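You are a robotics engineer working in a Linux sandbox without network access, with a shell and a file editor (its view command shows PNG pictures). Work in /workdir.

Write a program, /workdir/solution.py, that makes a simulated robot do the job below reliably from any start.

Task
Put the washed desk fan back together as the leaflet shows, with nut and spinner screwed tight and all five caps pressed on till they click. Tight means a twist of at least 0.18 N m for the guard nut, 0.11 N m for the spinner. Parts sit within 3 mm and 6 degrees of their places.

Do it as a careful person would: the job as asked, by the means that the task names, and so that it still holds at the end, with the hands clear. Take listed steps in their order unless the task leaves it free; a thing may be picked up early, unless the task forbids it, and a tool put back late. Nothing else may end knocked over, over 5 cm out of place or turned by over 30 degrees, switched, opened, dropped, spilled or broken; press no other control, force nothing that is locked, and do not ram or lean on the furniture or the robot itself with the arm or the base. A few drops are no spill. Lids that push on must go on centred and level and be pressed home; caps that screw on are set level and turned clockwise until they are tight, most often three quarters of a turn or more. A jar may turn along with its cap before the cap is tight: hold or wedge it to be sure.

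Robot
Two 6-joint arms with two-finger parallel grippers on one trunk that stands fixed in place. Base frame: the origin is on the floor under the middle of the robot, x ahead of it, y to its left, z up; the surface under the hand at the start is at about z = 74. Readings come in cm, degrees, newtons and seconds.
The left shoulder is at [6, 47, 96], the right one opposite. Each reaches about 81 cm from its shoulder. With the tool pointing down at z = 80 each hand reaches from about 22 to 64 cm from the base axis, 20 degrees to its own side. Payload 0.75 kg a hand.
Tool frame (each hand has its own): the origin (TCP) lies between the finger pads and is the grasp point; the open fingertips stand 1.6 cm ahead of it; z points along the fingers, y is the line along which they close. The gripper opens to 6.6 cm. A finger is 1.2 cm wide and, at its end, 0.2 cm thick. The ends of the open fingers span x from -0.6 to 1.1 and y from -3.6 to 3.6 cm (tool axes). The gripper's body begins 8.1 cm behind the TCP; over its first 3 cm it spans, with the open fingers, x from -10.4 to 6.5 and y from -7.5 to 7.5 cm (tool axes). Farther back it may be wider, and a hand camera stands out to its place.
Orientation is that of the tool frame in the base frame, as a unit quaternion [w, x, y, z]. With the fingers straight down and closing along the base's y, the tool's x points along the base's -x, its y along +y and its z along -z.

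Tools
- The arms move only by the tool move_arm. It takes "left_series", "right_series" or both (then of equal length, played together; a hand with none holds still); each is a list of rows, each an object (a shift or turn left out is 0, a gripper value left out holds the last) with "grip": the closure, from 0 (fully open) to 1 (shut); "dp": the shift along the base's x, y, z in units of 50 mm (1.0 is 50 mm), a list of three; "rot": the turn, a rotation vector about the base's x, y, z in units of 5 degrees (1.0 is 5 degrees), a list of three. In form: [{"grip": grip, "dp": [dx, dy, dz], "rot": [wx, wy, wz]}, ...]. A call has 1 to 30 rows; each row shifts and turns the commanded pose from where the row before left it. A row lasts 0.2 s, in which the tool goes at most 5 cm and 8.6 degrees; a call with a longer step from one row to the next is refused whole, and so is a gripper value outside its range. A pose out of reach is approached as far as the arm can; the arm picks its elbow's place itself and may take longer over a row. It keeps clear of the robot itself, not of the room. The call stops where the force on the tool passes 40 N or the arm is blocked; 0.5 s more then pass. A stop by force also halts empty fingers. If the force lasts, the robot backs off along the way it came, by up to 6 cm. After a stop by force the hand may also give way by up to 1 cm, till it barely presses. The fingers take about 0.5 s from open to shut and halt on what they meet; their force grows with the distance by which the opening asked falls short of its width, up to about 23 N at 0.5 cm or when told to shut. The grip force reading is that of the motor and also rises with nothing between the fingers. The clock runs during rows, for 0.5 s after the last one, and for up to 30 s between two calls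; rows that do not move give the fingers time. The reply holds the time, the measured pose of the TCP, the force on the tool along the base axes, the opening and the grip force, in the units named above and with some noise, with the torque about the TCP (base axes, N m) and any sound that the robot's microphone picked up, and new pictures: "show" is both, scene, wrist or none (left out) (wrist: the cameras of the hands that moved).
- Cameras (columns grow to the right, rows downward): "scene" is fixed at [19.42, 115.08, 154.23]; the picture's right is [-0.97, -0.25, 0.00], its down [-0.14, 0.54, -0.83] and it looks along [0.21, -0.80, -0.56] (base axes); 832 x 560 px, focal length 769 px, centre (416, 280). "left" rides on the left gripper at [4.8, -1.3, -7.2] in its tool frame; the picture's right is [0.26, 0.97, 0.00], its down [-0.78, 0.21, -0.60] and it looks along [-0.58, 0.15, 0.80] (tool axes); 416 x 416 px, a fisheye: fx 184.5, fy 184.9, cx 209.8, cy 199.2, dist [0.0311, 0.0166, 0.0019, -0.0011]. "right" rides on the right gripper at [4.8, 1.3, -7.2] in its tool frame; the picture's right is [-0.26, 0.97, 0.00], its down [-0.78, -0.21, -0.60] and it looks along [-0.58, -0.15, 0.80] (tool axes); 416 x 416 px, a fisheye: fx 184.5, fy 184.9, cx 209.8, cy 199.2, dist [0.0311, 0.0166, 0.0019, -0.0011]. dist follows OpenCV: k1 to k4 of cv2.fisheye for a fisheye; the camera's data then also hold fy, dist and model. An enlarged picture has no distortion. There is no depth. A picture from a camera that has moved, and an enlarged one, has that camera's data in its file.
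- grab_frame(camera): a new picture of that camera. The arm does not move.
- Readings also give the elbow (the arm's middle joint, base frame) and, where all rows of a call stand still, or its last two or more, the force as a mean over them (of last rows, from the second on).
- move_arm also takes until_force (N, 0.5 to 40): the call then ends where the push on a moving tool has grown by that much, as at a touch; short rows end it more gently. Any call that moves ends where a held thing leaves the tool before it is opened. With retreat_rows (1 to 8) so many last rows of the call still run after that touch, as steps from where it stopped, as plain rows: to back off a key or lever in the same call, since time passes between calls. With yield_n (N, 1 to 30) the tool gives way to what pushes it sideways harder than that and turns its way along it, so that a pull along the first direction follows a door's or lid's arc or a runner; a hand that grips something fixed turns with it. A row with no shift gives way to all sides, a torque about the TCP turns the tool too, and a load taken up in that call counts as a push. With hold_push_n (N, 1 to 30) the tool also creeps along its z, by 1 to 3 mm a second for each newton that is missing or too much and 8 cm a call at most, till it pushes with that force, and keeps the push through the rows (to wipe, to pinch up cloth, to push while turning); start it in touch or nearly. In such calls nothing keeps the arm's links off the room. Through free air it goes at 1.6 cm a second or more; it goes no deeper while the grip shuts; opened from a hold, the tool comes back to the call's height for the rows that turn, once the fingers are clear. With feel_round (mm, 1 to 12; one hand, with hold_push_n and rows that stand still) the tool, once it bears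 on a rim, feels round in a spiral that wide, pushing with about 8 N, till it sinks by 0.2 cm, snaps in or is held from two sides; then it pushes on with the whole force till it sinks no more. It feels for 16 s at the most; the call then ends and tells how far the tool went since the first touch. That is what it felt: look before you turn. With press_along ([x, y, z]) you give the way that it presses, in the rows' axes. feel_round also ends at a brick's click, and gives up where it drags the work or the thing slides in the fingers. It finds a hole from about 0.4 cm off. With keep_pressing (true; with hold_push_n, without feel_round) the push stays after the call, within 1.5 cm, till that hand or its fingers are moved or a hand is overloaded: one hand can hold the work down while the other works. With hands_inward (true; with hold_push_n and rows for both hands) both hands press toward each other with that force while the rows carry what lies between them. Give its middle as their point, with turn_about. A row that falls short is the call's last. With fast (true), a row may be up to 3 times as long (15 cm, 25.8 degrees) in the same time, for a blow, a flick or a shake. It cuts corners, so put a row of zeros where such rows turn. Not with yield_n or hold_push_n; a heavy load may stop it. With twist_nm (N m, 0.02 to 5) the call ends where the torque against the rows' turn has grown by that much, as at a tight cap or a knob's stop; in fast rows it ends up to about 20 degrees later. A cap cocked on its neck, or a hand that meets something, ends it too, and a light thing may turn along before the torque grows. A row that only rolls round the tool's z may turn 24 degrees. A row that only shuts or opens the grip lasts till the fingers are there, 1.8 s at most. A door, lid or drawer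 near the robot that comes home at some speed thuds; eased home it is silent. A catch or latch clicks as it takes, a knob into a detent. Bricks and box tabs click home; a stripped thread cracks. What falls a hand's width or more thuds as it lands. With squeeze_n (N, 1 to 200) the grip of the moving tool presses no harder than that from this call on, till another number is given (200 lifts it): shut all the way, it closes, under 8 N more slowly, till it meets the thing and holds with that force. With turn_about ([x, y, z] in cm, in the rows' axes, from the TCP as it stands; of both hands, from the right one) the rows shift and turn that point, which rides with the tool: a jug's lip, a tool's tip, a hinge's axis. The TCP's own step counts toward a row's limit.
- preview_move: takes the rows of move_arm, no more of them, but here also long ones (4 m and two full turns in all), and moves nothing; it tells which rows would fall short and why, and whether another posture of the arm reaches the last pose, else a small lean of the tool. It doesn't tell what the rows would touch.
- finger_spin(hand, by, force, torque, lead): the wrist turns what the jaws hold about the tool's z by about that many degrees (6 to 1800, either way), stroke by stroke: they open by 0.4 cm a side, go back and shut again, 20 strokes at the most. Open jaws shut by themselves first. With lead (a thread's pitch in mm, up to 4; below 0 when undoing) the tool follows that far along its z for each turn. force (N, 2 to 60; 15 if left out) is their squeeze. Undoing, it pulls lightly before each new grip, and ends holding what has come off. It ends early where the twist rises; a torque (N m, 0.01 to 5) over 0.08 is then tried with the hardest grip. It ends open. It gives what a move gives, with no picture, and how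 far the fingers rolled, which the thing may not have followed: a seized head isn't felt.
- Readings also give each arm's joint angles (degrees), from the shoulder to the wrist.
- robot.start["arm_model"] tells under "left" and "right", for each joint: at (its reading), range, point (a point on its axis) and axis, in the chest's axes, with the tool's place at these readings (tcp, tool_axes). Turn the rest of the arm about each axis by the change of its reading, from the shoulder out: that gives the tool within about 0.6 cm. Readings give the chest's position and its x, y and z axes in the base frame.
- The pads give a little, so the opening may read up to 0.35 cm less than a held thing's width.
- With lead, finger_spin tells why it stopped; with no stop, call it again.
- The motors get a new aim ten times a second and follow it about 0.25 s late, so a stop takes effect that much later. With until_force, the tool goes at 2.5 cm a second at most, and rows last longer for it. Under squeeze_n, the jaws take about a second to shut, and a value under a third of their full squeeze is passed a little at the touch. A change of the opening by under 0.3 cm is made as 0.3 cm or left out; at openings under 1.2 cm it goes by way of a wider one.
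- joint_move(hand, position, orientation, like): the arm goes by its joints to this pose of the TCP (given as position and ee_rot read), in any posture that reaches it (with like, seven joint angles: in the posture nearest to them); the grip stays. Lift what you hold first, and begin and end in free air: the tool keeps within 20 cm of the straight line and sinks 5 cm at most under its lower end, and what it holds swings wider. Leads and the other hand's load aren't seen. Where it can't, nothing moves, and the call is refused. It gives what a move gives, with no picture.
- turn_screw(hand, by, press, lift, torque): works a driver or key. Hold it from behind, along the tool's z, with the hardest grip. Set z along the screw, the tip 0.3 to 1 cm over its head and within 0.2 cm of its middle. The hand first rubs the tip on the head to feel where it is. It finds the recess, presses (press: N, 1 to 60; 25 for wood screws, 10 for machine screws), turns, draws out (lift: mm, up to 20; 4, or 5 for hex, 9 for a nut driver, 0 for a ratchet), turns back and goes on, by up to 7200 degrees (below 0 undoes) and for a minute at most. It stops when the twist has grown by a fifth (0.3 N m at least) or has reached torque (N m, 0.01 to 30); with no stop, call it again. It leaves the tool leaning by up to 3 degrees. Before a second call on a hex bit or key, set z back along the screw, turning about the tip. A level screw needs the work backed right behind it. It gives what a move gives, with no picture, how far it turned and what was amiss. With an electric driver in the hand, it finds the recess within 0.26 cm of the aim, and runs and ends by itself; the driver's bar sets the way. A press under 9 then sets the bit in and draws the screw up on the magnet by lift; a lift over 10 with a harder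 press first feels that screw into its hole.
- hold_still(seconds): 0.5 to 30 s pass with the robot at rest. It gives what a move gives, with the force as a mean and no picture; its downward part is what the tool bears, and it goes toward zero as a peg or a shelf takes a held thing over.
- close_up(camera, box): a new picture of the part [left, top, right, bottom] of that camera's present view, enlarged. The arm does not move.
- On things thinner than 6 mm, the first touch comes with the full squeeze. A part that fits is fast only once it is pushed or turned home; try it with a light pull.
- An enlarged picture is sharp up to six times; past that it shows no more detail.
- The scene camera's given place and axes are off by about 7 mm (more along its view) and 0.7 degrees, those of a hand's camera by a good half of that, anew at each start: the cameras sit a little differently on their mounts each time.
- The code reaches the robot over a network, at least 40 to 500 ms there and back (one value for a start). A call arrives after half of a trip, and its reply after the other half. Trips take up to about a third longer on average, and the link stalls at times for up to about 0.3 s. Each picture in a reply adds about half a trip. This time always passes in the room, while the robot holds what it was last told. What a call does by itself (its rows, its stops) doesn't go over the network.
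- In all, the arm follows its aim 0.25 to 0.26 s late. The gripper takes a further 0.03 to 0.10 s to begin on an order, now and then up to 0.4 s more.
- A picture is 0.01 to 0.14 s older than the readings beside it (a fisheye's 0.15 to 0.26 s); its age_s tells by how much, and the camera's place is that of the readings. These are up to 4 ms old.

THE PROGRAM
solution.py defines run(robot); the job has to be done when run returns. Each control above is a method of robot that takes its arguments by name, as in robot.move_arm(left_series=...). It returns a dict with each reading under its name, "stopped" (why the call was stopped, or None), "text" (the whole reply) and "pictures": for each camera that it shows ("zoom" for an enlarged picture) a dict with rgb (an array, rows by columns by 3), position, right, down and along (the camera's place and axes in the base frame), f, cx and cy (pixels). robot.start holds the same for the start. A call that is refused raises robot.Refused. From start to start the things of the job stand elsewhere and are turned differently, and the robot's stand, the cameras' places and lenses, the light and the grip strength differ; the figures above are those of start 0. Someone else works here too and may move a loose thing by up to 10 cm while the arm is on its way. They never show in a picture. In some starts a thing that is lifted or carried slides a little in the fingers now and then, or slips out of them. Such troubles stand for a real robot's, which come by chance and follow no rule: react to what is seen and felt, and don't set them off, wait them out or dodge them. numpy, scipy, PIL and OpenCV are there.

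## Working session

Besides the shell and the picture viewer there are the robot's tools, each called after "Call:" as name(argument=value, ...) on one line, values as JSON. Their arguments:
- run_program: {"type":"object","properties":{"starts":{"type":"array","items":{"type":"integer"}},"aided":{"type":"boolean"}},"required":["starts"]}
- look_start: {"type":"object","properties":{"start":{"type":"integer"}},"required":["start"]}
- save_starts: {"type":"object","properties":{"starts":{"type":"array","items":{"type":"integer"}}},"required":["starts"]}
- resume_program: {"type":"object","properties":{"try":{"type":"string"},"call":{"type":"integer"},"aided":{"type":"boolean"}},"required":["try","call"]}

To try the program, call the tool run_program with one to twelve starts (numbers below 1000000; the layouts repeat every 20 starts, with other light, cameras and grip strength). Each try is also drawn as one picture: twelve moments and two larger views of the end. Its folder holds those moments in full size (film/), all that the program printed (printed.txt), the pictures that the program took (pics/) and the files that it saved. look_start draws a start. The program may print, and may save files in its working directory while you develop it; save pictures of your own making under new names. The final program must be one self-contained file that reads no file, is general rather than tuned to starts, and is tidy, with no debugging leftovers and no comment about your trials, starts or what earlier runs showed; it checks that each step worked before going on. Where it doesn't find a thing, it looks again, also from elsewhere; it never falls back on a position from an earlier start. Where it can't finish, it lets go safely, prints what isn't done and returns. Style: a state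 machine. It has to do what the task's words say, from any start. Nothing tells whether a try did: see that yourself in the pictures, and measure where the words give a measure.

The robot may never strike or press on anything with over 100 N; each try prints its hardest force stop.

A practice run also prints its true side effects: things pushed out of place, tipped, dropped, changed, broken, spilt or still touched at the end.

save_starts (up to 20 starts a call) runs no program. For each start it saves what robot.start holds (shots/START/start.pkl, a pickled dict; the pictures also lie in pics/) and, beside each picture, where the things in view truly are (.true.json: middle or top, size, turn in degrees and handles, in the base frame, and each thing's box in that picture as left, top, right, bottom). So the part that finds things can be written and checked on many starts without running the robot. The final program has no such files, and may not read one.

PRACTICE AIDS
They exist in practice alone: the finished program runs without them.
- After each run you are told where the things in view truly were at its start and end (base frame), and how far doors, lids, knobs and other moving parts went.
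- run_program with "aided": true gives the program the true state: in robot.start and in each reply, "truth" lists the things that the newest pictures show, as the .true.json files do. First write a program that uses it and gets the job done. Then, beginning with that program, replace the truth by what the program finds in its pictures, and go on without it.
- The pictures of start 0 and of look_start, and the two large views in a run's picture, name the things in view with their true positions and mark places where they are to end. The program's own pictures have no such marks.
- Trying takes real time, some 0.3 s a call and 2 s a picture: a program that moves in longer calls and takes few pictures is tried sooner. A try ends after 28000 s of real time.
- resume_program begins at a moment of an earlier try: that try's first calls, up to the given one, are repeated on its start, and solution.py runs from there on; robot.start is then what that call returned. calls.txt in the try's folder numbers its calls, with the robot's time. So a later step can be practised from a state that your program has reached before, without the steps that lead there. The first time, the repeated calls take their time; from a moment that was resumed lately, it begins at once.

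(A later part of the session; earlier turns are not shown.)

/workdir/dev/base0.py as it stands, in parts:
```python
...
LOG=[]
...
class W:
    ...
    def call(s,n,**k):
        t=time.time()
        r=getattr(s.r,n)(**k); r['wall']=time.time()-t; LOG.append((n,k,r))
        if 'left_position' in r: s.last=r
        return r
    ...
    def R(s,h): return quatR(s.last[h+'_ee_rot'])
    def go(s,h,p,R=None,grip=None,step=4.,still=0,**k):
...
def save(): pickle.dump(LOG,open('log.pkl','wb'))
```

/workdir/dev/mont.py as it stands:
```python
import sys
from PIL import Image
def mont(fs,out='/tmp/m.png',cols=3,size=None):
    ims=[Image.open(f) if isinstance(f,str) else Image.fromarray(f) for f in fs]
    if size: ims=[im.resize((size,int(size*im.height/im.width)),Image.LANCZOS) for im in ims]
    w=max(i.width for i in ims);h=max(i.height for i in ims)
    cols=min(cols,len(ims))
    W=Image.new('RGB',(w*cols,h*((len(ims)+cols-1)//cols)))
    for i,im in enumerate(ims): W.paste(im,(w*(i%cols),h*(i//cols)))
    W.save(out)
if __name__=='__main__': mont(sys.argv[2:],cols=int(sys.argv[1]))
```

View /tmp/m.png

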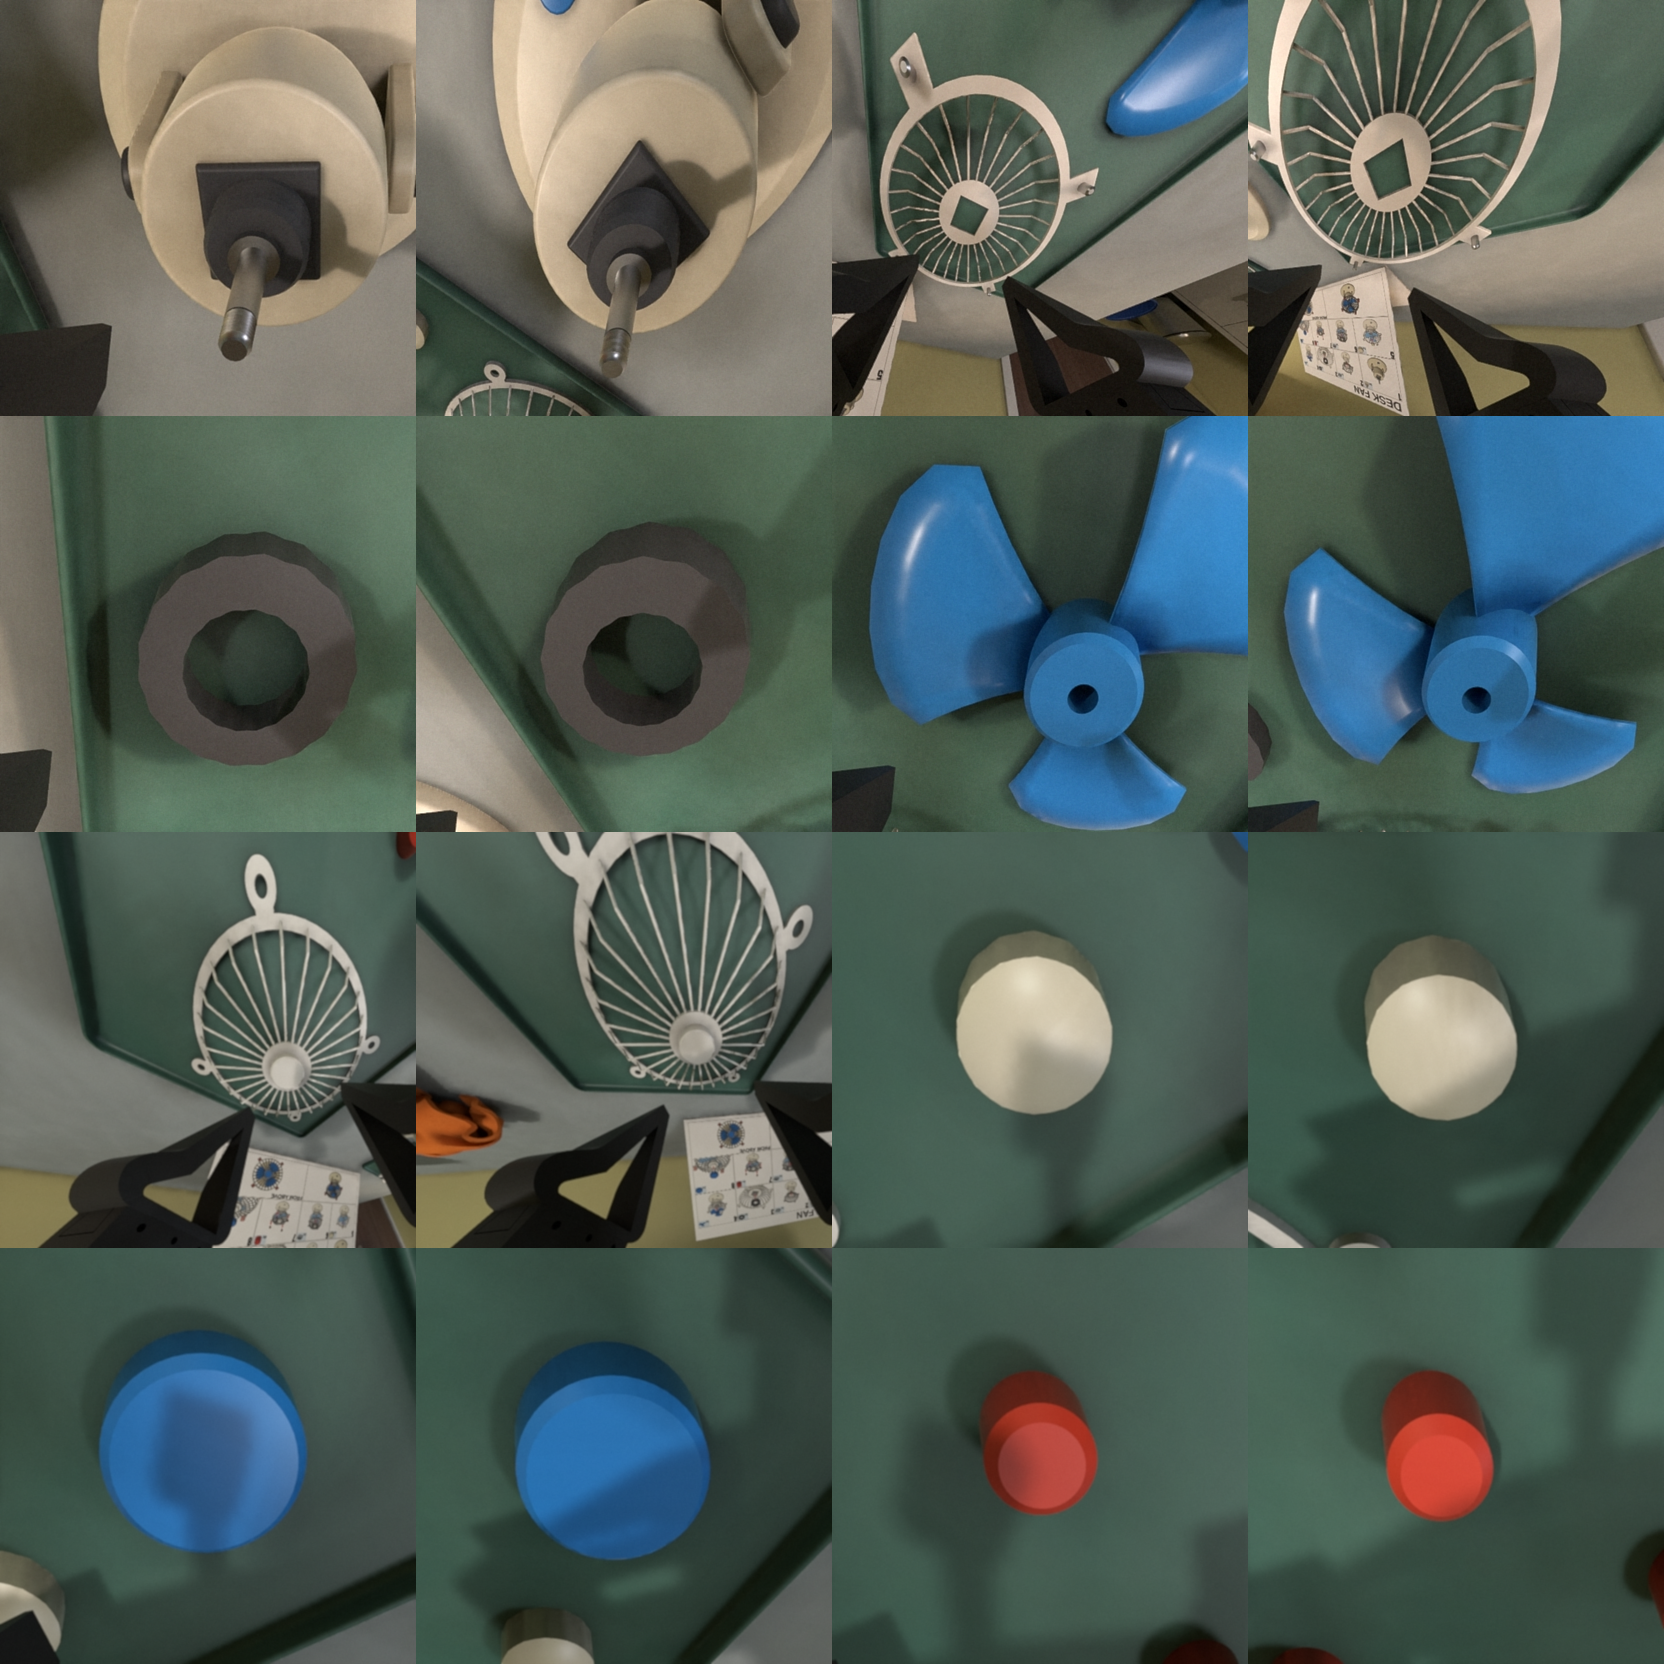

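```bash
cd /workdir && cat > dev/p1_geom.py <<'EOF'
import cv2
import numpy as np
from scipy import ndimage
from scipy.spatial.transform import Rotation

UP = np.array([0.0, 0.0, 1.0])


# ---------------------------------------------------------------- geometry

def norm(v):
    return float(np.linalg.norm(v))


def unit(v):
    return v / np.maximum(np.linalg.norm(v, axis=-1, keepdims=True), 1e-12)


def turn(rotvec):
    """Rotation matrix of a rotation vector in radians."""
    return cv2.Rodrigues(np.asarray(rotvec, float))[0]


def rotvec(matrix):
    return Rotation.from_matrix(matrix).as_rotvec()


def turn_z(degrees):
    return turn(UP * np.radians(degrees))


def turn_between(a, b):
    """The shortest rotation that takes the unit vector a to b."""
    axis = np.cross(a, b)
    return turn(unit(axis) * np.arctan2(norm(axis), a @ b))


def angle_between(a, b):
    return float(np.degrees(np.arctan2(norm(np.cross(a, b)), a @ b)))


def heading(v):
    return float(np.degrees(np.arctan2(v[1], v[0])))


def toward(degrees):
    """Level unit vectors of the given headings."""
    a = np.radians(degrees)
    return np.stack([np.cos(a), np.sin(a), np.zeros_like(a)], -1)


def wrap(degrees, period=360.0):
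    return (degrees + period / 2) % period - period / 2


class Pose:
    """A rigid placement: rotation matrix R and position p (cm)."""

    def __init__(self, R=np.eye(3), p=(0, 0, 0)):
        self.R, self.p = np.array(R, float), np.array(p, float)

    def __matmul__(self, other):
        return Pose(self.R @ other.R, self.R @ other.p + self.p)

    def __call__(self, points):
        return np.asarray(points) @ self.R.T + self.p

    def inv(self):
        return Pose(self.R.T, -self.R.T @ self.p)

    def shifted(self, by):
        return Pose(self.R, self.p + by)

    def turned(self, R, about):
        return Pose(R @ self.R, about + R @ (self.p - about))

    @property
    def axis(self):
        return self.R[:, 2]

    @property
    def yaw(self):
        return heading(self.R[:, 0])

    @property
    def tilt(self):
        return angle_between(self.axis, UP)

EOF
cat > dev/p2_vision.py <<'EOF'

# ---------------------------------------------------------------- pictures

def brightness(rgb):
    return np.log(rgb.mean(-1) + 12)


def redness(rgb):
    return (rgb[..., 0] - rgb[..., 1]) / (rgb.mean(-1) + 12)


def blueness(rgb):
    return (rgb[..., 2] - (rgb[..., 0] + rgb[..., 1]) / 2) / (rgb.mean(-1) + 12)


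def greenness(rgb):
    return (rgb[..., 1] - (0.65 * rgb[..., 0] + 0.35 * rgb[..., 2])) / (rgb.mean(-1) + 12)


class View:
    """One picture with its lens. Points are given in the camera's own axes."""

    def __init__(self, picture):
        self.rgb = np.asarray(picture["rgb"], np.float32)
        self.focal = np.array([picture["f"], picture.get("fy", picture["f"])])
        self.centre = np.array([picture["cx"], picture["cy"]]) - 0.5
        self.dist = picture.get("dist")
        self.hidden = np.zeros(self.rgb.shape[:2], np.uint8)

    def bend(self, theta):
        return theta * np.polyval([*self.dist[::-1], 1], theta ** 2)

    def project(self, points):
        xy, z = points[..., :2], points[..., 2:]
        if self.dist is None:
            return self.centre + self.focal * xy / np.maximum(z, 0.05)
        r = np.maximum(np.linalg.norm(xy, axis=-1, keepdims=True), 1e-9)
        return self.centre + self.focal * xy / r * self.bend(np.minimum(np.arctan2(r, z), 1.7))

    def rays(self, pixels):
        xy = (pixels - self.centre) / self.focal
        r = np.maximum(np.linalg.norm(xy, axis=-1, keepdims=True), 1e-9)
        if self.dist is None:
            theta = np.arctan(r)
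        else:
            table = np.linspace(0, 1.7, 800)
            theta = np.interp(r, self.bend(table), table)
        return np.concatenate([xy / r * np.sin(theta), np.cos(theta)], -1)

    def shows(self, pixels, margin=3):
        """Which of these pixels lie in the picture and are not behind the hand."""
        size = np.array(self.rgb.shape[1::-1])
        inside = ((pixels >= margin) & (pixels <= size - 1 - margin)).all(-1)
        if self.dist is not None:
            inside &= np.linalg.norm(pixels - self.centre, axis=-1) < 0.505 * size[0] - margin
        at = np.clip(np.rint(pixels), 0, size - 1).astype(int)
        return inside & (self.hidden[at[..., 1], at[..., 0]] == 0)

    def hide(self, points):
        """Mark the convex body with these corners as standing in the way."""
        steps = np.linspace(0, 1, 5)[:, None, None, None]
        dense = (points[:, None] * steps + points[None] * (1 - steps)).reshape(-1, 3)
        pixels = np.clip(self.project(dense), -2e4, 2e4)
        cv2.fillConvexPoly(self.hidden, cv2.convexHull(np.rint(pixels).astype(np.int32)), 1)

    def sample(self, pixels):
        """Colours at a two-dimensional array of pixels."""
        return cv2.remap(self.rgb, pixels.astype(np.float32), None, cv2.INTER_LINEAR,
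                         borderMode=cv2.BORDER_REPLICATE)


# ---------------------------------------------------------------- outlines

ANY, LIGHT, DARK, RED, BLUE, WIRE = range(6)


class Outline:
    """The edges of a body as seen from one eye point, in the body's axes.

    Each edge point has a direction along the edge, one that leads out of the body,
    and the look of the body against what lies beside it.
    """

    def __init__(self, eye):
        self.eye, self.pieces, self.solids = eye, [], []

    def add(self, points, along, outward, look, seen=True):
        n = len(points)
        self.pieces.append((points, np.broadcast_to(along, (n, 3)), np.broadcast_to(outward, (n, 3)),
                            np.broadcast_to(look, n), np.broadcast_to(seen, n)))

    def wall(self, points, outward, low, high, look, crease=ANY, seen=True):
        """An upright wall under a level top: its foot shows where it faces the eye."""
        facing = (outward * unit(self.eye - points)).sum(-1) > 0
        along = np.cross(UP, outward)
        self.add(points + UP * low, along, outward, look, facing & seen)
        self.add(points + UP * high, along, outward, np.where(facing, crease, look), seen)

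    def round_wall(self, radius, low, high, look, n, at=(0, 0, 0), hole=False, **options):
        out = toward(np.arange(n) * 360 / n)
        self.wall(out * radius + at, -out if hole else out, low, high, look, **options)

    def flat_wall(self, a, b, low, high, look, n, **options):
        """A straight wall from a to b, with the body on its left."""
        self.wall(np.linspace(a, b, n + 2)[1:-1], np.cross(unit(b - a), UP), low, high, look, **options)

    def circle(self, radius, z, look, n, at=(0, 0, 0)):
        out = toward(np.arange(n) * 360 / n)
        self.add(out * radius + at + UP * z, np.cross(UP, out), out, look)

    def flanks(self, radius, low, high, look, n, at=(0, 0, 0)):
        """The two sides of an upright cylinder."""
        to_eye = self.eye - at
        reach = norm(to_eye[:2])
        half = np.degrees(np.arccos(min(radius / max(reach, 1e-6), 1.0)))
        for out in toward(heading(to_eye) + np.array([half, -half])):
            heights = np.linspace(low, high, n + 2)[1:-1, None]
            self.add(out * radius + at + UP * heights, UP, out, look, reach > radius + 0.3)

    def cylinder(self, radius, low, high, look, n, at=(0, 0, 0), **options):
        self.round_wall(radius, low, high, look, n, at, **options)
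        self.flanks(radius, low, high, look, max(3, int(n * (high - low) / radius / 8)), at)
        self.solid(radius, low, high, at)

    def wire(self, a, b, n):
        self.add(np.linspace(a, b, n + 2)[1:-1], unit(b - a), unit(np.cross(UP, b)), WIRE)

    def solid(self, radius, low, high, at=(0, 0, 0)):
        """An upright cylinder that hides the edges behind it."""
        self.solids.append((np.asarray(at, float), radius - 0.02, low + 0.02, high - 0.02))

    def edges(self):
        points, along, outward, look, seen = (np.concatenate(x) for x in zip(*self.pieces))
        for at, *size in self.solids:
            seen = seen & ~behind_cylinder(points - at, self.eye - at, *size)
        return points, along, outward, look, seen


def behind_cylinder(points, eye, radius, low, high):
    """Which points an upright cylinder about the origin hides from the eye."""
    ray = eye - points
    rise = np.where(abs(ray[:, 2]) < 1e-6, 1e-6, ray[:, 2])
    first, last = np.clip(np.sort((np.array([[low], [high]]) - points[:, 2]) / rise, 0), 0, 1)
    nearest = -(points[:, :2] * ray[:, :2]).sum(1) / ((ray[:, :2] ** 2).sum(1) + 1e-9)
    passing = points[:, :2] + np.clip(nearest, first, last)[:, None] * ray[:, :2]
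    return (last > first) & (np.hypot(*passing.T) < radius)


# ---------------------------------------------------------------- fitting outlines to pictures

class EdgeScan:
    """Colour profiles across the outline of a body, laid over one picture."""

    STEP = 0.5

    def __init__(self, view, shape, pose, reach):
        points, along, outward, look, seen = shape(pose.inv().p).edges()
        pixels = view.project(pose(points))
        self.index = np.flatnonzero(seen & view.shows(pixels))
        points, along, outward, self.look, self.pixels = (
            x[self.index] for x in (points, along, outward, look, pixels))

        def slope(direction):
            return (view.project(pose(points + 1e-3 * direction)) - self.pixels) * 1e3

        tangent = unit(slope(along))
        normal = tangent[:, ::-1] * [1, -1]
        self.normal = normal * np.where((normal * slope(outward)).sum(1) < 0, -1, 1)[:, None]
        by_shift = np.stack([(slope(axis) * self.normal).sum(1) for axis in np.eye(3)], 1)
        self.jacobian = np.hstack([by_shift, np.cross(points, by_shift)])
        half = int(np.ceil((reach + 4) / self.STEP))
        self.offsets = np.arange(-half, half + 1) * self.STEP
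        self.strength = np.zeros((len(points), len(self.offsets)))
        if len(points):
            line = self.pixels[:, None] + self.offsets[:, None] * self.normal[:, None]
            self.strength = self.respond(sum(view.sample(line + s * tangent[:, None]) for s in (-1.2, 0, 1.2)) / 3)

    def respond(self, colours):
        """How strongly each place of each profile looks like the edge sought there."""
        smooth = ndimage.gaussian_filter1d(colours, 1.4, axis=1)
        change = np.linalg.norm(np.gradient(smooth, axis=1), axis=-1) / self.STEP
        inner, outer = np.roll(smooth, 3, 1), np.roll(smooth, -3, 1)
        fits = np.ones_like(change)
        for look, measure, full in ((LIGHT, brightness, 0.03), (DARK, brightness, -0.08),
                                    (RED, redness, 0.25), (BLUE, blueness, 0.12)):
            rows = self.look == look
            fits[rows] = np.clip((measure(inner[rows]) - measure(outer[rows])) / full, 0, 1)
        strength = change * fits
        rows = self.look == WIRE
        grey = ndimage.gaussian_filter1d(smooth[rows].mean(-1), 1.5, axis=1)
        strength[rows] = np.maximum(grey - (np.roll(grey, 6, 1) + np.roll(grey, -6, 1)) / 2, 0)
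        strength[:, :6] = strength[:, -6:] = 0
        return strength

    def votes(self, moves, blur):
        """The edge strength that the outline would lie on after each of these small moves."""
        clear = ndimage.gaussian_filter1d(self.peaks()[1], blur / self.STEP, axis=1)
        at = np.rint((moves @ self.jacobian.T - self.offsets[0]) / self.STEP).astype(int)
        return clear[np.arange(len(clear)), np.clip(at, 0, len(self.offsets) - 1)].sum(1)

    def peaks(self):
        s = self.strength
        before, after = np.roll(s, 1, 1), np.roll(s, -1, 1)
        quality = np.where((s > before) & (s >= after) & (s > 2.5), s * s / (s * s + 50), 0)
        place = self.offsets + self.STEP * 0.5 * (after - before) / np.maximum(2 * s - before - after, 1e-6)
        return np.where(quality > 0, place, 0), quality

    def nearest(self, spread):
        """Offset and quality of the best edge near each point."""
        place, quality = self.peaks()
        best = (np.arange(len(place)), (quality * np.exp(-0.5 * (place / spread) ** 2)).argmax(1))
        return place[best], quality[best]


class Fit:
    """The pose of a body in the camera's axes, found by laying its outline on the pictures.

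    slack is how far the guess may be off: cm along and degrees about the body's axes.
    share is the part of the outline in view that lies on an edge.
    """

    def __init__(self, views, shape, guess, slack):
        self.views, self.shape, self.pose = views, shape, guess
        slack = np.r_[slack[:3], np.radians(slack[3:])] + 1e-5
        for scale in (1.0, 0.35):
            self.search(slack * scale)
        for spread in (3.0, 2.0, 1.4, 1.0, 0.8, 0.8):
            self.refine(guess, slack, spread)

    def move(self, step):
        self.pose = self.pose @ Pose(turn(step[3:]), step[:3])

    def search(self, slack):
        moves = np.random.default_rng(0).normal(size=(2500, 6)) * slack * np.linspace(0, 1, 2500)[:, None] ** 0.3
        votes = 0
        for view in self.views:
            reach = np.clip(2.5 * slack[:3].max() * view.focal[0] / norm(self.pose.p), 5, 70)
            votes = votes + EdgeScan(view, self.shape, self.pose, reach).votes(moves, max(reach / 14, 0.8)) * reach
        self.move(moves[np.argmax(votes)])

    def refine(self, guess, slack, spread):
        scans = [EdgeScan(view, self.shape, self.pose, 3 * spread) for view in self.views]
        offset, quality = (np.concatenate(x) for x in zip(*(scan.nearest(spread) for scan in scans)))
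        jacobian = np.vstack([scan.jacobian for scan in scans])
        back = self.pose.inv() @ guess
        prior = np.diag(slack ** -2.0)
        step = np.zeros(6)
        for _ in range(4):
            weight = quality / (1 + ((offset - jacobian @ step) / spread) ** 2) ** 2
            information = jacobian.T @ (jacobian * weight[:, None]) + prior
            step = np.linalg.solve(information, jacobian.T @ (weight * offset) + prior @ np.r_[back.p, rotvec(back.R)])
        self.move(step)
        on_edge = np.minimum(2.5 * quality, 1) * (abs(offset - jacobian @ step) < 1.0)
        self.count = len(offset)
        self.share = float(on_edge.sum() / max(self.count, 1))
        doubt = np.sqrt(np.diag(np.linalg.inv(information)))
        self.doubt = np.r_[doubt[:3], np.degrees(doubt[3:])]

EOF
cat > dev/shapes_par.py <<'EOF'
D=dict(m_base=7.2,m_b0=0.3,m_b1=1.2,m_body=3.6,m_body0=4,m_body1=9.5,m_top=9.7,m_sq=1.7,m_sq1=10.0,m_neck=1.45,m_neck1=11.6,m_sh=0.4,m_sh1=15.85,m_tip=0.27,m_col=0.7,m_col1=11.7,m_by=-5.0,m_br=0.75,m_bz=2.2,
 r_out=8.9,r_in=8.2,r_z0=3.4,r_z1=3.8,r_hub=3.6,r_h1=0.4,r_sq=1.75,r_tab=11.3,r_tw=0.9,r_pin=10.3,r_pr=0.3,r_p1=4.9,r_kr=7.2,r_kz=0.9,r_wz=0.2,r_er=8.5,r_ez=3.5,
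 f_out=8.9,f_in=8.2,f_z1=0.4,f_eye=10.3,f_eo=0.9,f_ei=0.38,f_pl=2.4,f_p0=3.5,f_p1=3.75,f_hub=1.65,f_h1=4.6,f_kr=7.4,f_kz=2.6,f_wz=3.6,f_er=8.55,f_ez=0.3,
 n_out=2.57,n_in=1.48,n_h=1.36,s_r=1.4,s_h=1.5,c_r=2.1,c_h=1.2,c_t=1.92,c_h1=1.38,l_r=0.85,l_h=1.33,l_t=0.65,l_h1=1.5,o_r=1.7,o_h=2.65,o_t=1.5,o_h1=2.8,o_b=0.43)
class NS:
    def __getattr__(s,k): return D[k]
d=NS()
def square(o,half,low,high,look,n,hole=False,**k):
    c=toward(45.+90*np.arange(5))*half*2**.5
    if hole: c=c[::-1]
    for a,b in zip(c,c[1:]): o.flat_wall(a,b,low,high,look,n,**k)
def motor_shape(eye):
    o=Outline(eye)
    o.round_wall(d.m_base,d.m_b0,d.m_b1,ANY,60)
    o.cylinder(d.m_body,d.m_body0,d.m_body1,ANY,60)
    square(o,d.m_sq,d.m_top,d.m_sq1,DARK,16)
    o.cylinder(d.m_neck,d.m_sq1,d.m_neck1,ANY,40)
    o.flanks(d.m_sh,d.m_col1,d.m_sh1,ANY,20); o.solid(d.m_sh,d.m_col1,16)
    o.circle(d.m_sh,d.m_sh1,ANY,16)
    o.circle(d.m_tip,16,ANY,16)
    o.circle(d.m_col,d.m_col1,LIGHT,20)
    o.round_wall(d.m_br,d.m_bz-0.2,d.m_bz,BLUE,16,at=(0,d.m_by,0))
    return o
def rear_shape(eye):
    o=Outline(eye)
    a=np.arange(112)*360/112
    o.round_wall(d.r_out,d.r_z0,d.r_z1,LIGHT,112,seen=abs(wrap(a-45,90))>8)
    o.round_wall(d.r_in,d.r_z0,d.r_z1,LIGHT,112,hole=True)
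    o.round_wall(d.r_hub,0,d.r_h1,LIGHT,64)
    square(o,d.r_sq,0,d.r_h1,LIGHT,12,hole=True)
    for out in toward(45.+90*np.arange(4)):
        s=np.cross(UP,out)*d.r_tw
        c=[out*9-s,out*d.r_tab-s,out*d.r_tab+s,out*9+s]
        for a,b in zip(c,c[1:]): o.flat_wall(a,b,d.r_z0,d.r_z1,LIGHT,6)
        o.cylinder(d.r_pr,d.r_z1,d.r_p1,ANY,10,at=out*d.r_pin)
    for out in toward(RW[1]+np.arange(RW[0])*360/RW[0]):
        k=out*d.r_kr+UP*d.r_kz
        o.wire(out*3.6+UP*d.r_wz,k,3); o.wire(k,out*d.r_er+UP*d.r_ez,2)
    return o
RW=[32,0];FW=[28,0]
def front_shape(eye):
    o=Outline(eye)
    a=np.arange(112)*360/112
    o.round_wall(d.f_out,0,d.f_z1,LIGHT,112,seen=abs(wrap(a-45,90))>6)
    o.round_wall(d.f_in,0,d.f_z1,LIGHT,112,hole=True)
    o.cylinder(d.f_pl,d.f_p0,d.f_p1,LIGHT,56)
    o.cylinder(d.f_hub,d.f_p1,d.f_h1,ANY,40)
    for a in 45.+90*np.arange(4):
        at=toward(a)*d.f_eye
        o.round_wall(d.f_eo,0,d.f_z1,LIGHT,20,at=at,seen=abs(wrap(np.arange(20)*18-a))<130)
        o.round_wall(d.f_ei,0,d.f_z1,LIGHT,10,at=at,hole=True)
    for out in toward(FW[1]+np.arange(FW[0])*360/FW[0]):
        k=out*d.f_kr+UP*d.f_kz
        o.wire(out*2.4+UP*d.f_wz,k,4); o.wire(k,out*d.f_er+UP*d.f_ez,2)
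    return o
def nut_shape(eye):
    o=Outline(eye)
    o.round_wall(d.n_out,0,d.n_h,ANY,90); o.flanks(d.n_out,0,d.n_h,ANY,5)
    o.round_wall(d.n_in,0,d.n_h,ANY,60,hole=True)
    return o
def spinner_shape(eye):
    o=Outline(eye); o.cylinder(d.s_r,0,d.s_h,ANY,80); return o
def centre_shape(eye):
    o=Outline(eye); o.cylinder(d.c_r,0,d.c_h,BLUE,90); o.circle(d.c_t,d.c_h1,ANY,60); return o
def cap_shape(eye):
    o=Outline(eye); o.cylinder(d.l_r,0,d.l_h,RED,60); o.circle(d.l_t,d.l_h1,ANY,40); return o
def rotor_shape(eye):
    o=Outline(eye); o.cylinder(d.o_r,0,d.o_h,ANY,60); o.circle(d.o_t,d.o_h1,ANY,50); o.circle(d.o_b,d.o_h1,DARK,30); return o
EOF
cat > dev/lib.py <<'EOF'
import sys,pickle
for f in ('p1_geom','p2_vision','shapes_par'): exec(open(f'/workdir/dev/{f}.py').read())
sys.path.insert(0,'/workdir/dev')
from mont import mont
np.set_printoptions(suppress=True,linewidth=200,precision=2)
def campose(p): return Pose(Rotation.from_matrix(np.array([p['right'],p['down'],p['along']]).T).as_matrix(),p['position'])
def draw(view,items,scale=2):
    im=cv2.resize(view.rgb.clip(0,255).astype(np.uint8),None,fx=scale,fy=scale,interpolation=cv2.INTER_CUBIC)
    cs,_=cv2.findContours(cv2.resize(view.hidden,None,fx=scale,fy=scale),cv2.RETR_LIST,cv2.CHAIN_APPROX_NONE); cv2.drawContours(im,cs,-1,(255,255,0),1)
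    for shape,pose in items:
        s=EdgeScan(view,shape,pose,3); 
        if not len(s.pixels): continue
        o,q=s.nearest(1.)
        for u,a,b in zip(s.pixels,o,q):
            cv2.circle(im,tuple(int(x) for x in np.rint(((u+.5)*scale-.5)*8)),8 if scale>1 else 5,(0,255,0) if abs(a)<1 and b>.2 else (255,0,255),-1,cv2.LINE_AA,3)
    return im
SH={'fan motor':motor_shape,'rear guard':rear_shape,'front guard':front_shape,'guard nut':nut_shape,'spinner':spinner_shape,'centre cap':centre_shape,'locking cap':cap_shape,'fan rotor':rotor_shape}
def tpose(t):
    p=np.array([t['centre'][0],t['centre'][1],74. if t['name']=='fan motor' else 74.36])
    return Pose(turn_z(t['yaw']),p)
EOF
cat > /tmp/c.py <<'EOF'
exec(open('/workdir/dev/lib.py').read())
import json
from PIL import Image
st=pickle.load(open('shots/0/start.pkl','rb'))
T={t['name']:t for t in json.load(open('shots/0/pics/000_scene.true.json'))['things']}
out=[]
for i,n in ((6,'fan motor'),(7,'rear guard'),(10,'front guard'),(9,'fan rotor')):
    p=json.load(open(f'runs/002_start0/pics/{i:03d}_zoom.json'));p['rgb']=np.array(Image.open(f'runs/002_start0/pics/{i:03d}_zoom.png').convert('RGB'))
    v=View(p);g=campose(p).inv()@tpose(T[n])
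    f=Fit([v],SH[n],g,[1,1,1,.5,.5,1]); f=Fit([v],SH[n],f.pose,[.4,.4,.4,.5,.5,1])
    print(n,(campose(p)@f.pose).p,f.share)
    out.append(draw(v,[(SH[n],f.pose)],1))
mont(out,cols=2)
EOF
python3 /tmp/c.py
```

```text
fan motor [47.2  12.03 74.29] 0.4901938736438751
rear guard [56.43 33.35 74.95] 0.37865540385246277
front guard [ 54.33 -13.32  75.24] 0.3881921172142029
fan rotor [38.66 42.85 77.99] 0.38972437381744385
```

View /tmp/m.png

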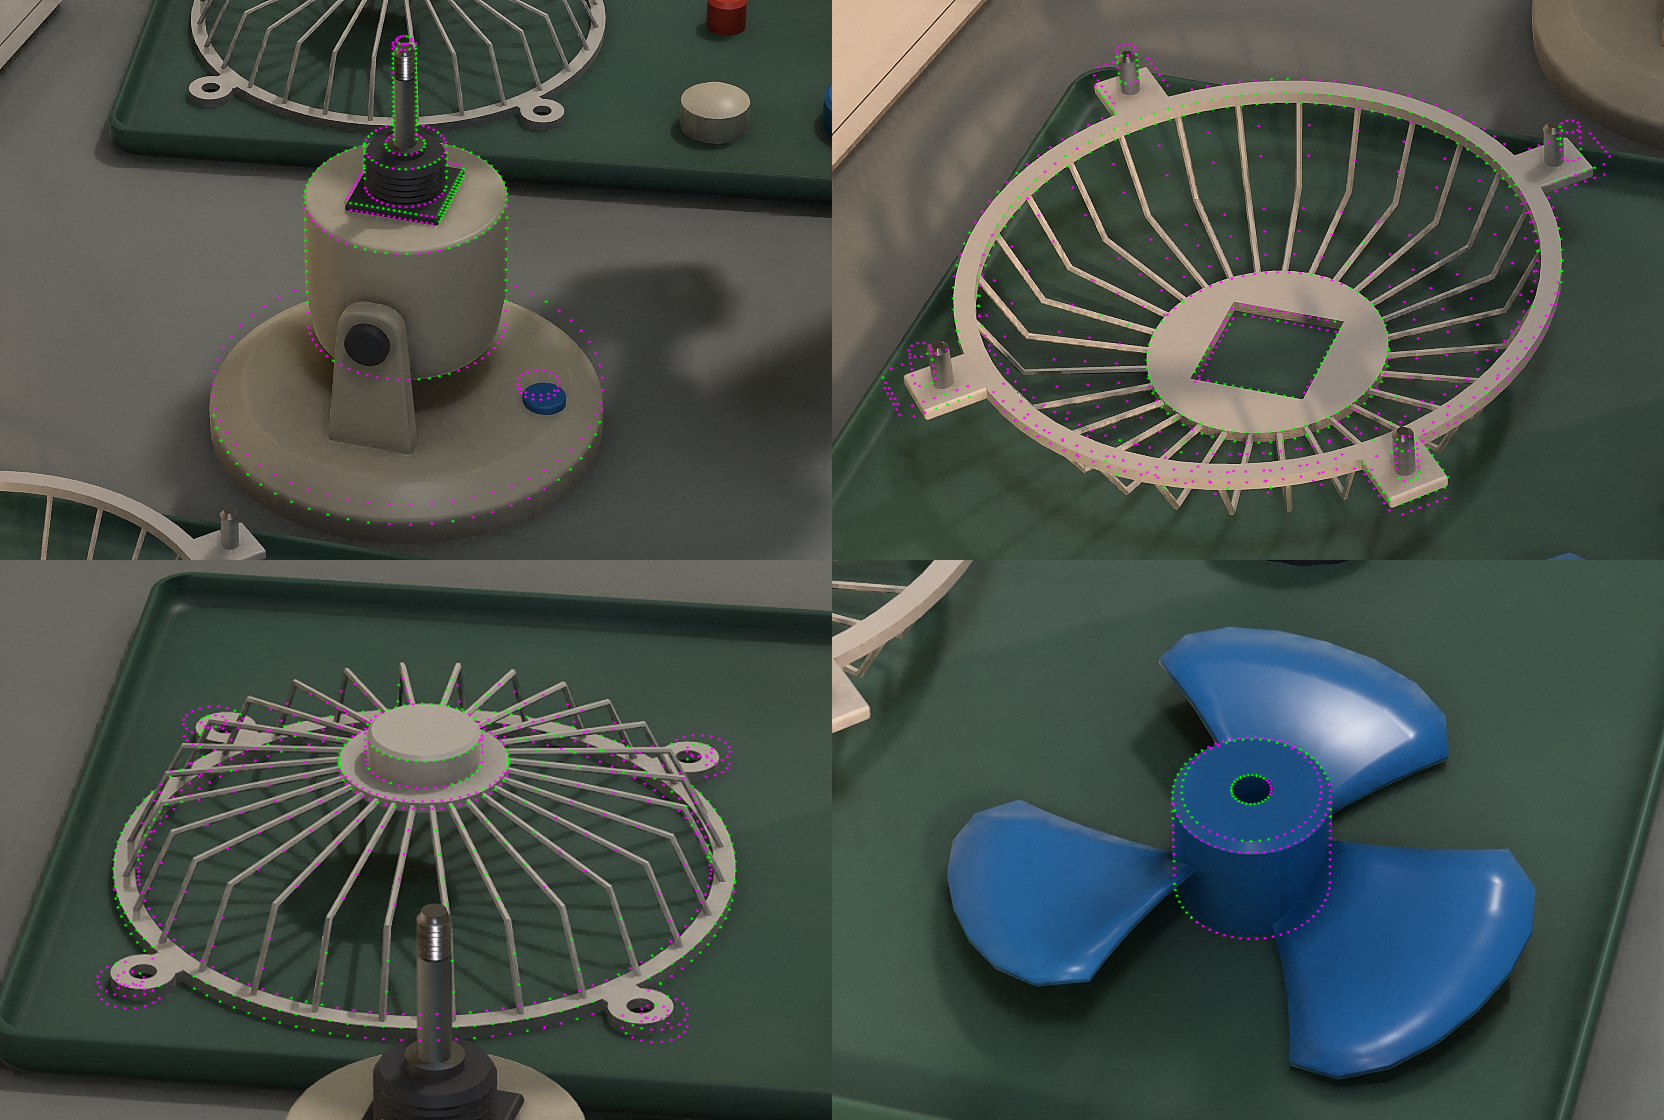

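```bash
cd /workdir && cat dev/base0.py > solution.py; cat >> solution.py <<'EOF'
def run(robot):
    w=W(robot)
    T={t['name']:t for t in robot.start['truth']}
    try:
        w.go('left',[22,15,108]); w.go('right',[22,-15,108])
        pic=robot.start['pictures']['scene']
        def z(n,P,rad):
            c=np.array([pic['right'],pic['down'],pic['along']])@(P-pic['position'])
            u=c[:2]/c[2]*pic['f']+[416,280]; s=rad/c[2]*pic['f']
            w.call('close_up',camera='scene',box=[u[0]-s,u[1]-s,u[0]+s,min(559,u[1]+s)]); LOG[-1][1]['name']=n
        for n,rad in (('fan motor',10),('rear guard',8.5),('guard nut',4),('fan rotor',6),('front guard',8.5),('spinner',4),('centre cap',4),('locking cap',4)):
            z(n,np.array(T[n]['centre']),rad)
        z('fan motor',np.array(T['fan motor']['centre'])+[0,0,3.5],5)
    finally: save()
EOF
cat > dev/calib.py <<'EOF'
def joint(items,keys,spreads,fixed=(),sig=0.3):
    """items: [views, shape, pose, guess, slack]"""
    keys=[k for k in keys if k not in fixed]; m=len(keys); D0=np.array([D[k] for k in keys])
    for spread in spreads:
        A=np.diag(np.full(m,sig**-2.)); b=(D0-np.array([D[k] for k in keys]))/sig**2; back=[]; ok=[]
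        for it in items:
            views,shape,pose,guess,slack=it
            slack=np.r_[slack[:3],np.radians(slack[3:])]
            eye=pose.inv().p; P0=shape(eye).edges()[0]; dP=[]
            for k in keys:
                D[k]+=1e-5; P1=shape(eye).edges()[0]; D[k]-=1e-5
                dP.append((P1-P0)/1e-5 if P1.shape==P0.shape else 0*P0)
            dP=np.array(dP); J=[];S=[];o=[];q=[]
            for v in views:
                s=EdgeScan(v,shape,pose,3*spread); a,c=s.nearest(spread)
                J.append(s.jacobian);o.append(a);q.append(c);S.append(np.einsum('knj,nj->nk',dP[:,s.index],s.jacobian[:,:3]))
            J=np.vstack(J);S=np.vstack(S);o=np.concatenate(o);q=np.concatenate(q)
            w=q/(1+(o/spread)**2)**2; bk=pose.inv()@guess; pr=np.diag(slack**-2.)
            Hi=np.linalg.inv(J.T@(J*w[:,None])+pr); g=J.T@(w*o)+pr@np.r_[bk.p,rotvec(bk.R)]; C=J.T@(S*w[:,None])
            A+=S.T@(S*w[:,None])-C.T@Hi@C; b+=S.T@(w*o)-C.T@Hi@g; back.append((Hi,g,C)); ok.append(((abs(o)<1)&(q>.2)).mean())
        ds=np.linalg.solve(A,b)
        for k,x in zip(keys,ds): D[k]+=x
        for it,(Hi,g,C) in zip(items,back):
            st=Hi@(g-C@ds); it[2]=it[2]@Pose(turn(st[3:]),st[:3])
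    sd=np.sqrt(np.diag(np.linalg.inv(A)))
    print(np.array(ok))
    print(','.join(f'{k}={D[k]:.3f}' for k in keys)); print('weak',{k:round(float(s),3) for k,s in zip(keys,sd) if s>.015})
def scene_items(name,runs):
    items=[]
    for r_ in runs:
        L=pickle.load(open(r_+'/log.pkl','rb')); T={t['name']:t for t in L[0][2]['truth']}
        for n,k,r in L:
            if k.get('name')!=name: continue
            p=r['pictures']['zoom'];v=View(p);g=campose(p).inv()@tpose(T[name])
            # image-plane search
            best=(-1,None)
            for dx in np.arange(-2,2.1,1):
              for dy in np.arange(-2,2.1,1):
                gg=g.shifted([dx,dy,0]); s=EdgeScan(v,SH[name],gg,0.8*p['f']/norm(g.p))
                mv=np.array([[a,b,0] for a in np.arange(-.5,.51,.05) for b in np.arange(-.5,.51,.05)])
                if len(s.index)<10: continue
                vo=s.votes(np.hstack([mv@g.R,0*mv]),2.)
                if vo.max()>best[0]: best=(vo.max(),gg.shifted(mv[vo.argmax()]))
            items.append([[v],SH[name],best[1],best[1],[.6,.6,.6,.5,.5,.6]])
    return items
EOF
```

```text
(no output)
```

Call:
run_program(starts=[1,10,14,3], aided=true)

```text
start 1: the program ran to its end; ended at 5 s after 11 calls; force stops 0; side effects: none; picture: runs/006_start1/film.png
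truly, at the start (base frame, cm): fan motor middle [48.7, 4.8, 82.0], turned -97.0 degrees; rear guard middle [55.2, 28.8, 76.9], turned -89.0 degrees; fan rotor middle [38.1, 34.2, 75.8], turned -89.0 degrees; front guard middle [57.3, -19.8, 76.7], turned -92.0 degrees; guard nut middle [40.3, 21.9, 75.1], turned -89.0 degrees; spinner middle [43.6, -12.7, 75.2], turned -92.0 degrees; centre cap middle [37.1, -13.5, 75.1], turned -92.0 degrees; locking cap middle [43.3, -20.7, 75.1], turned -92.0 degrees; locking cap middle [43.0, -26.7, 75.1], turned -92.0 degrees; locking cap middle [37.3, -20.5, 75.1], turned -92.0 degrees; locking cap middle [37.0, -26.5, 75.1], turned -92.0 degrees; guard tray middle [49.7, -21.5, 74.7], turned -92.0 degrees; rotor tray middle [47.6, 31.1, 74.7], turned -89.0 degrees
truly, at the end (base frame, cm): fan motor middle [48.7, 4.8, 82.0], turned -97.0 degrees; rear guard middle [55.2, 28.8, 76.9], turned -89.0 degrees; fan rotor middle [38.1, 34.2, 75.8], turned -89.0 degrees; front guard middle [57.3, -19.8, 76.7], turned -92.0 degrees; guard nut middle [40.3, 21.9, 75.1], turned -89.0 degrees; spinner middle [43.6, -12.7, 75.2], turned -92.0 degrees; centre cap middle [37.1, -13.5, 75.1], turned -92.0 degrees; locking cap middle [43.3, -20.7, 75.1], turned -92.0 degrees; locking cap middle [43.0, -26.7, 75.1], turned -92.0 degrees; locking cap middle [37.3, -20.5, 75.1], turned -92.0 degrees; locking cap middle [37.0, -26.5, 75.1], turned -92.0 degrees; guard tray middle [49.7, -21.5, 74.7], turned -92.0 degrees

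start 10: the program ran to its end; ended at 4 s after 11 calls; force stops 0; side effects: none; picture: runs/006_start10/film.png
truly, at the start (base frame, cm): fan motor middle [43.7, 7.0, 82.0], turned -95.0 degrees; rear guard middle [51.9, 29.4, 76.9], turned -87.0 degrees; fan rotor middle [34.7, 34.5, 75.8], turned -87.0 degrees; front guard middle [51.5, -21.1, 76.7], turned -93.0 degrees; guard nut middle [37.2, 22.3, 75.1], turned -87.0 degrees; spinner middle [37.8, -14.0, 75.2], turned -93.0 degrees; centre cap middle [31.3, -14.7, 75.1], turned -93.0 degrees; locking cap middle [37.4, -22.0, 75.1], turned -93.0 degrees; locking cap middle [37.1, -28.0, 75.1], turned -93.0 degrees; locking cap middle [31.4, -21.7, 75.1], turned -93.0 degrees; locking cap middle [31.2, -27.7, 75.1], turned -93.0 degrees; guard tray middle [43.9, -22.8, 74.7], turned -93.0 degrees; rotor tray middle [44.3, 31.6, 74.7], turned -87.0 degrees
truly, at the end (base frame, cm): fan motor middle [43.7, 7.0, 82.0], turned -95.0 degrees; rear guard middle [51.9, 29.4, 76.9], turned -87.0 degrees; fan rotor middle [34.7, 34.5, 75.8], turned -87.0 degrees; front guard middle [51.5, -21.1, 76.7], turned -93.0 degrees; guard nut middle [37.2, 22.3, 75.1], turned -87.0 degrees; spinner middle [37.8, -14.0, 75.2], turned -93.0 degrees; centre cap middle [31.3, -14.7, 75.1], turned -93.0 degrees; locking cap middle [37.4, -22.0, 75.1], turned -93.0 degrees; locking cap middle [37.1, -28.0, 75.1], turned -93.0 degrees; locking cap middle [31.4, -21.7, 75.1], turned -93.0 degrees; locking cap middle [31.2, -27.7, 75.1], turned -93.0 degrees; guard tray middle [43.9, -22.8, 74.7], turned -93.0 degrees; rotor tray middle [44.3, 31.6, 74.7], turned -87.0 degrees

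start 14: the program ran to its end; ended at 9 s after 11 calls; force stops 0; side effects: none; picture: runs/006_start14/film.png
truly, at the start (base frame, cm): fan motor middle [47.9, 9.6, 82.0], turned -97.0 degrees; rear guard middle [57.0, 34.1, 76.9], turned -87.0 degrees; fan rotor middle [39.7, 39.1, 75.8], turned -87.0 degrees; front guard middle [55.2, -13.2, 76.7], turned -93.0 degrees; guard nut middle [42.3, 26.9, 75.1], turned -87.0 degrees; spinner middle [41.6, -5.9, 75.2], turned -93.0 degrees; centre cap middle [35.1, -6.5, 75.1], turned -93.0 degrees; locking cap middle [41.2, -13.9, 75.1], turned -93.0 degrees; locking cap middle [40.8, -19.9, 75.1], turned -93.0 degrees; locking cap middle [35.2, -13.5, 75.1], turned -93.0 degrees; locking cap middle [34.8, -19.5, 75.1], turned -93.0 degrees; guard tray middle [47.6, -14.8, 74.7], turned -93.0 degrees; rotor tray middle [49.4, 36.2, 74.7], turned -87.0 degrees
truly, at the end (base frame, cm): fan motor middle [47.9, 9.6, 82.0], turned -97.0 degrees; rear guard middle [57.0, 34.1, 76.9], turned -87.0 degrees; fan rotor middle [39.7, 39.1, 75.8], turned -87.0 degrees; front guard middle [55.2, -13.2, 76.7], turned -93.0 degrees; guard nut middle [42.3, 26.9, 75.1], turned -87.0 degrees; spinner middle [41.6, -5.9, 75.2], turned -93.0 degrees; centre cap middle [35.1, -6.5, 75.1], turned -93.0 degrees; locking cap middle [41.2, -13.9, 75.1], turned -93.0 degrees; locking cap middle [40.8, -19.9, 75.1], turned -93.0 degrees; locking cap middle [35.2, -13.5, 75.1], turned -93.0 degrees; locking cap middle [34.8, -19.5, 75.1], turned -93.0 degrees; guard tray middle [47.6, -14.8, 74.7], turned -93.0 degrees

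start 3: the program ran to its end; ended at 9 s after 11 calls; force stops 0; side effects: none; picture: runs/006_start3/film.png
truly, at the start (base frame, cm): fan motor middle [48.4, 4.6, 82.0], turned -85.0 degrees; rear guard middle [55.9, 29.3, 76.9], turned -97.0 degrees; fan rotor middle [39.8, 37.2, 75.8], turned -97.0 degrees; front guard middle [56.7, -20.4, 76.7], turned -92.0 degrees; guard nut middle [40.2, 24.7, 75.1], turned -97.0 degrees; spinner middle [42.9, -13.6, 75.2], turned -92.0 degrees; centre cap middle [36.4, -14.4, 75.1], turned -92.0 degrees; locking cap middle [42.7, -21.6, 75.1], turned -92.0 degrees; locking cap middle [42.5, -27.6, 75.1], turned -92.0 degrees; locking cap middle [36.7, -21.4, 75.1], turned -92.0 degrees; locking cap middle [36.5, -27.4, 75.1], turned -92.0 degrees; guard tray middle [49.2, -22.2, 74.7], turned -92.0 degrees; rotor tray middle [48.8, 32.7, 74.7], turned -97.0 degrees
truly, at the end (base frame, cm): fan motor middle [48.4, 4.6, 82.0], turned -85.0 degrees; rear guard middle [55.9, 29.3, 76.9], turned -97.0 degrees; fan rotor middle [39.8, 37.2, 75.8], turned -97.0 degrees; front guard middle [56.7, -20.4, 76.7], turned -92.0 degrees; guard nut middle [40.2, 24.7, 75.1], turned -97.0 degrees; spinner middle [42.9, -13.6, 75.2], turned -92.0 degrees; centre cap middle [36.4, -14.4, 75.1], turned -92.0 degrees; locking cap middle [42.7, -21.6, 75.1], turned -92.0 degrees; locking cap middle [42.5, -27.6, 75.1], turned -92.0 degrees; locking cap middle [36.7, -21.4, 75.1], turned -92.0 degrees; locking cap middle [36.5, -27.4, 75.1], turned -92.0 degrees; guard tray middle [49.2, -22.2, 74.7], turned -92.0 degrees
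```

```bash
cd /workdir && cat > /tmp/c.py <<'EOF'
exec(open('/workdir/dev/lib.py').read());exec(open('/workdir/dev/calib.py').read())
import glob
D.update(r_pin=10.0,r_tab=10.9,r_z0=3.4,r_z1=3.8,r_in=8.25,r_sq=1.68,f_eye=10.0,f_out=8.9,f_in=8.25,m_sq=1.63,m_b0=0.1,m_b1=1.0,m_bz=1.8,m_top=9.8,m_body1=9.65,m_sq1=10.1,m_neck1=11.7,m_col1=11.8)
runs=sorted(glob.glob('runs/006_*'));out=[]
for name,pre in (('fan motor','m_'),('rear guard','r_'),('front guard','f_')):
    it=scene_items(name,runs)
    if pre!='m_':
        W=RW if pre=='r_' else FW
        joint(it,[k for k in D if k.startswith(pre) and k[2] not in 'kw' and k[2:] not in('er','ez')],[6,5,4,3,3,2,2,1.5,1.5,1,1],fixed=('r_out','f_out','m_base'))
        v,_,pose=it[1 if pre=='r_' else 2][:3]; v=v[0]
        a=np.arange(1440)/4.
        pr=v.sample(v.project(pose(toward(a)*(4.2 if pre=='r_' else 3)+UP*(0.3 if pre=='r_' else 3.5)))[None])[0].mean(1)
        F=np.fft.rfft(pr);n=20+abs(F[20:45]).argmax();W[:]=[n,-np.degrees(np.angle(F[n]))/n];print(W,180/n)
    joint(it,[k for k in D if k.startswith(pre)],[8,8,6,5,4,3,3,2,2,1.5,1.5,1,1,1],fixed=('r_out','f_out','m_base'))
    out+=[draw(x[0][0],[(x[1],x[2])],1) for x in (it[:2] if pre!='f_' else it[0:3:2])]
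mont(out,cols=2)
pickle.dump((D,RW,FW),open('/tmp/D1.pkl','wb'))
EOF
time python3 /tmp/c.py
```

```text
[0.63 0.61 0.82 0.64 0.81 0.74 0.72 0.57]
m_b0=0.842,m_b1=0.842,m_body=3.584,m_body0=4.336,m_body1=9.844,m_top=9.961,m_sq=1.687,m_sq1=10.154,m_neck=1.444,m_neck1=11.542,m_sh=0.401,m_sh1=15.841,m_tip=0.299,m_col=0.703,m_col1=12.092,m_by=-5.221,m_br=0.799,m_bz=2.075
weak {'m_b0': 0.02, 'm_b1': 0.017, 'm_body0': 0.018, 'm_bz': 0.019}
[0.5  0.69 0.33 0.61]
r_in=8.289,r_z0=3.279,r_z1=3.675,r_hub=3.599,r_h1=0.418,r_sq=1.783,r_tab=10.674,r_tw=0.854,r_pin=9.842,r_pr=0.265,r_p1=4.914
weak {}
[np.int64(28), np.float64(0.03681903651782444)] 6.428571428571429
[0.55 0.9  0.89 0.74]
r_in=8.289,r_z0=3.197,r_z1=3.597,r_hub=3.598,r_h1=0.349,r_sq=1.776,r_tab=10.665,r_tw=0.856,r_pin=9.802,r_pr=0.299,r_p1=4.857,r_kr=7.210,r_kz=0.756,r_wz=0.276,r_er=8.587,r_ez=3.455
weak {'r_kr': 0.018, 'r_er': 0.137, 'r_ez': 0.267}
[0.58 0.27 0.71 0.74]
f_in=8.286,f_z1=0.331,f_eye=9.798,f_eo=0.902,f_ei=0.385,f_pl=2.398,f_p0=3.623,f_p1=3.623,f_hub=1.599,f_h1=4.509
weak {}
[np.int64(28), np.float64(0.02922268637589046)] 6.428571428571429
[0.84 0.3  0.86 0.87]
f_in=8.289,f_z1=0.396,f_eye=9.801,f_eo=0.903,f_ei=0.382,f_pl=2.402,f_p0=3.697,f_p1=3.696,f_hub=1.603,f_h1=4.579,f_kr=7.390,f_kz=2.753,f_wz=3.590,f_er=8.700,f_ez=0.384
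weak {'f_kr': 0.02, 'f_er': 0.147, 'f_ez': 0.262}
real	0m49.032s
user	0m59.571s
sys	0m0.227s
```

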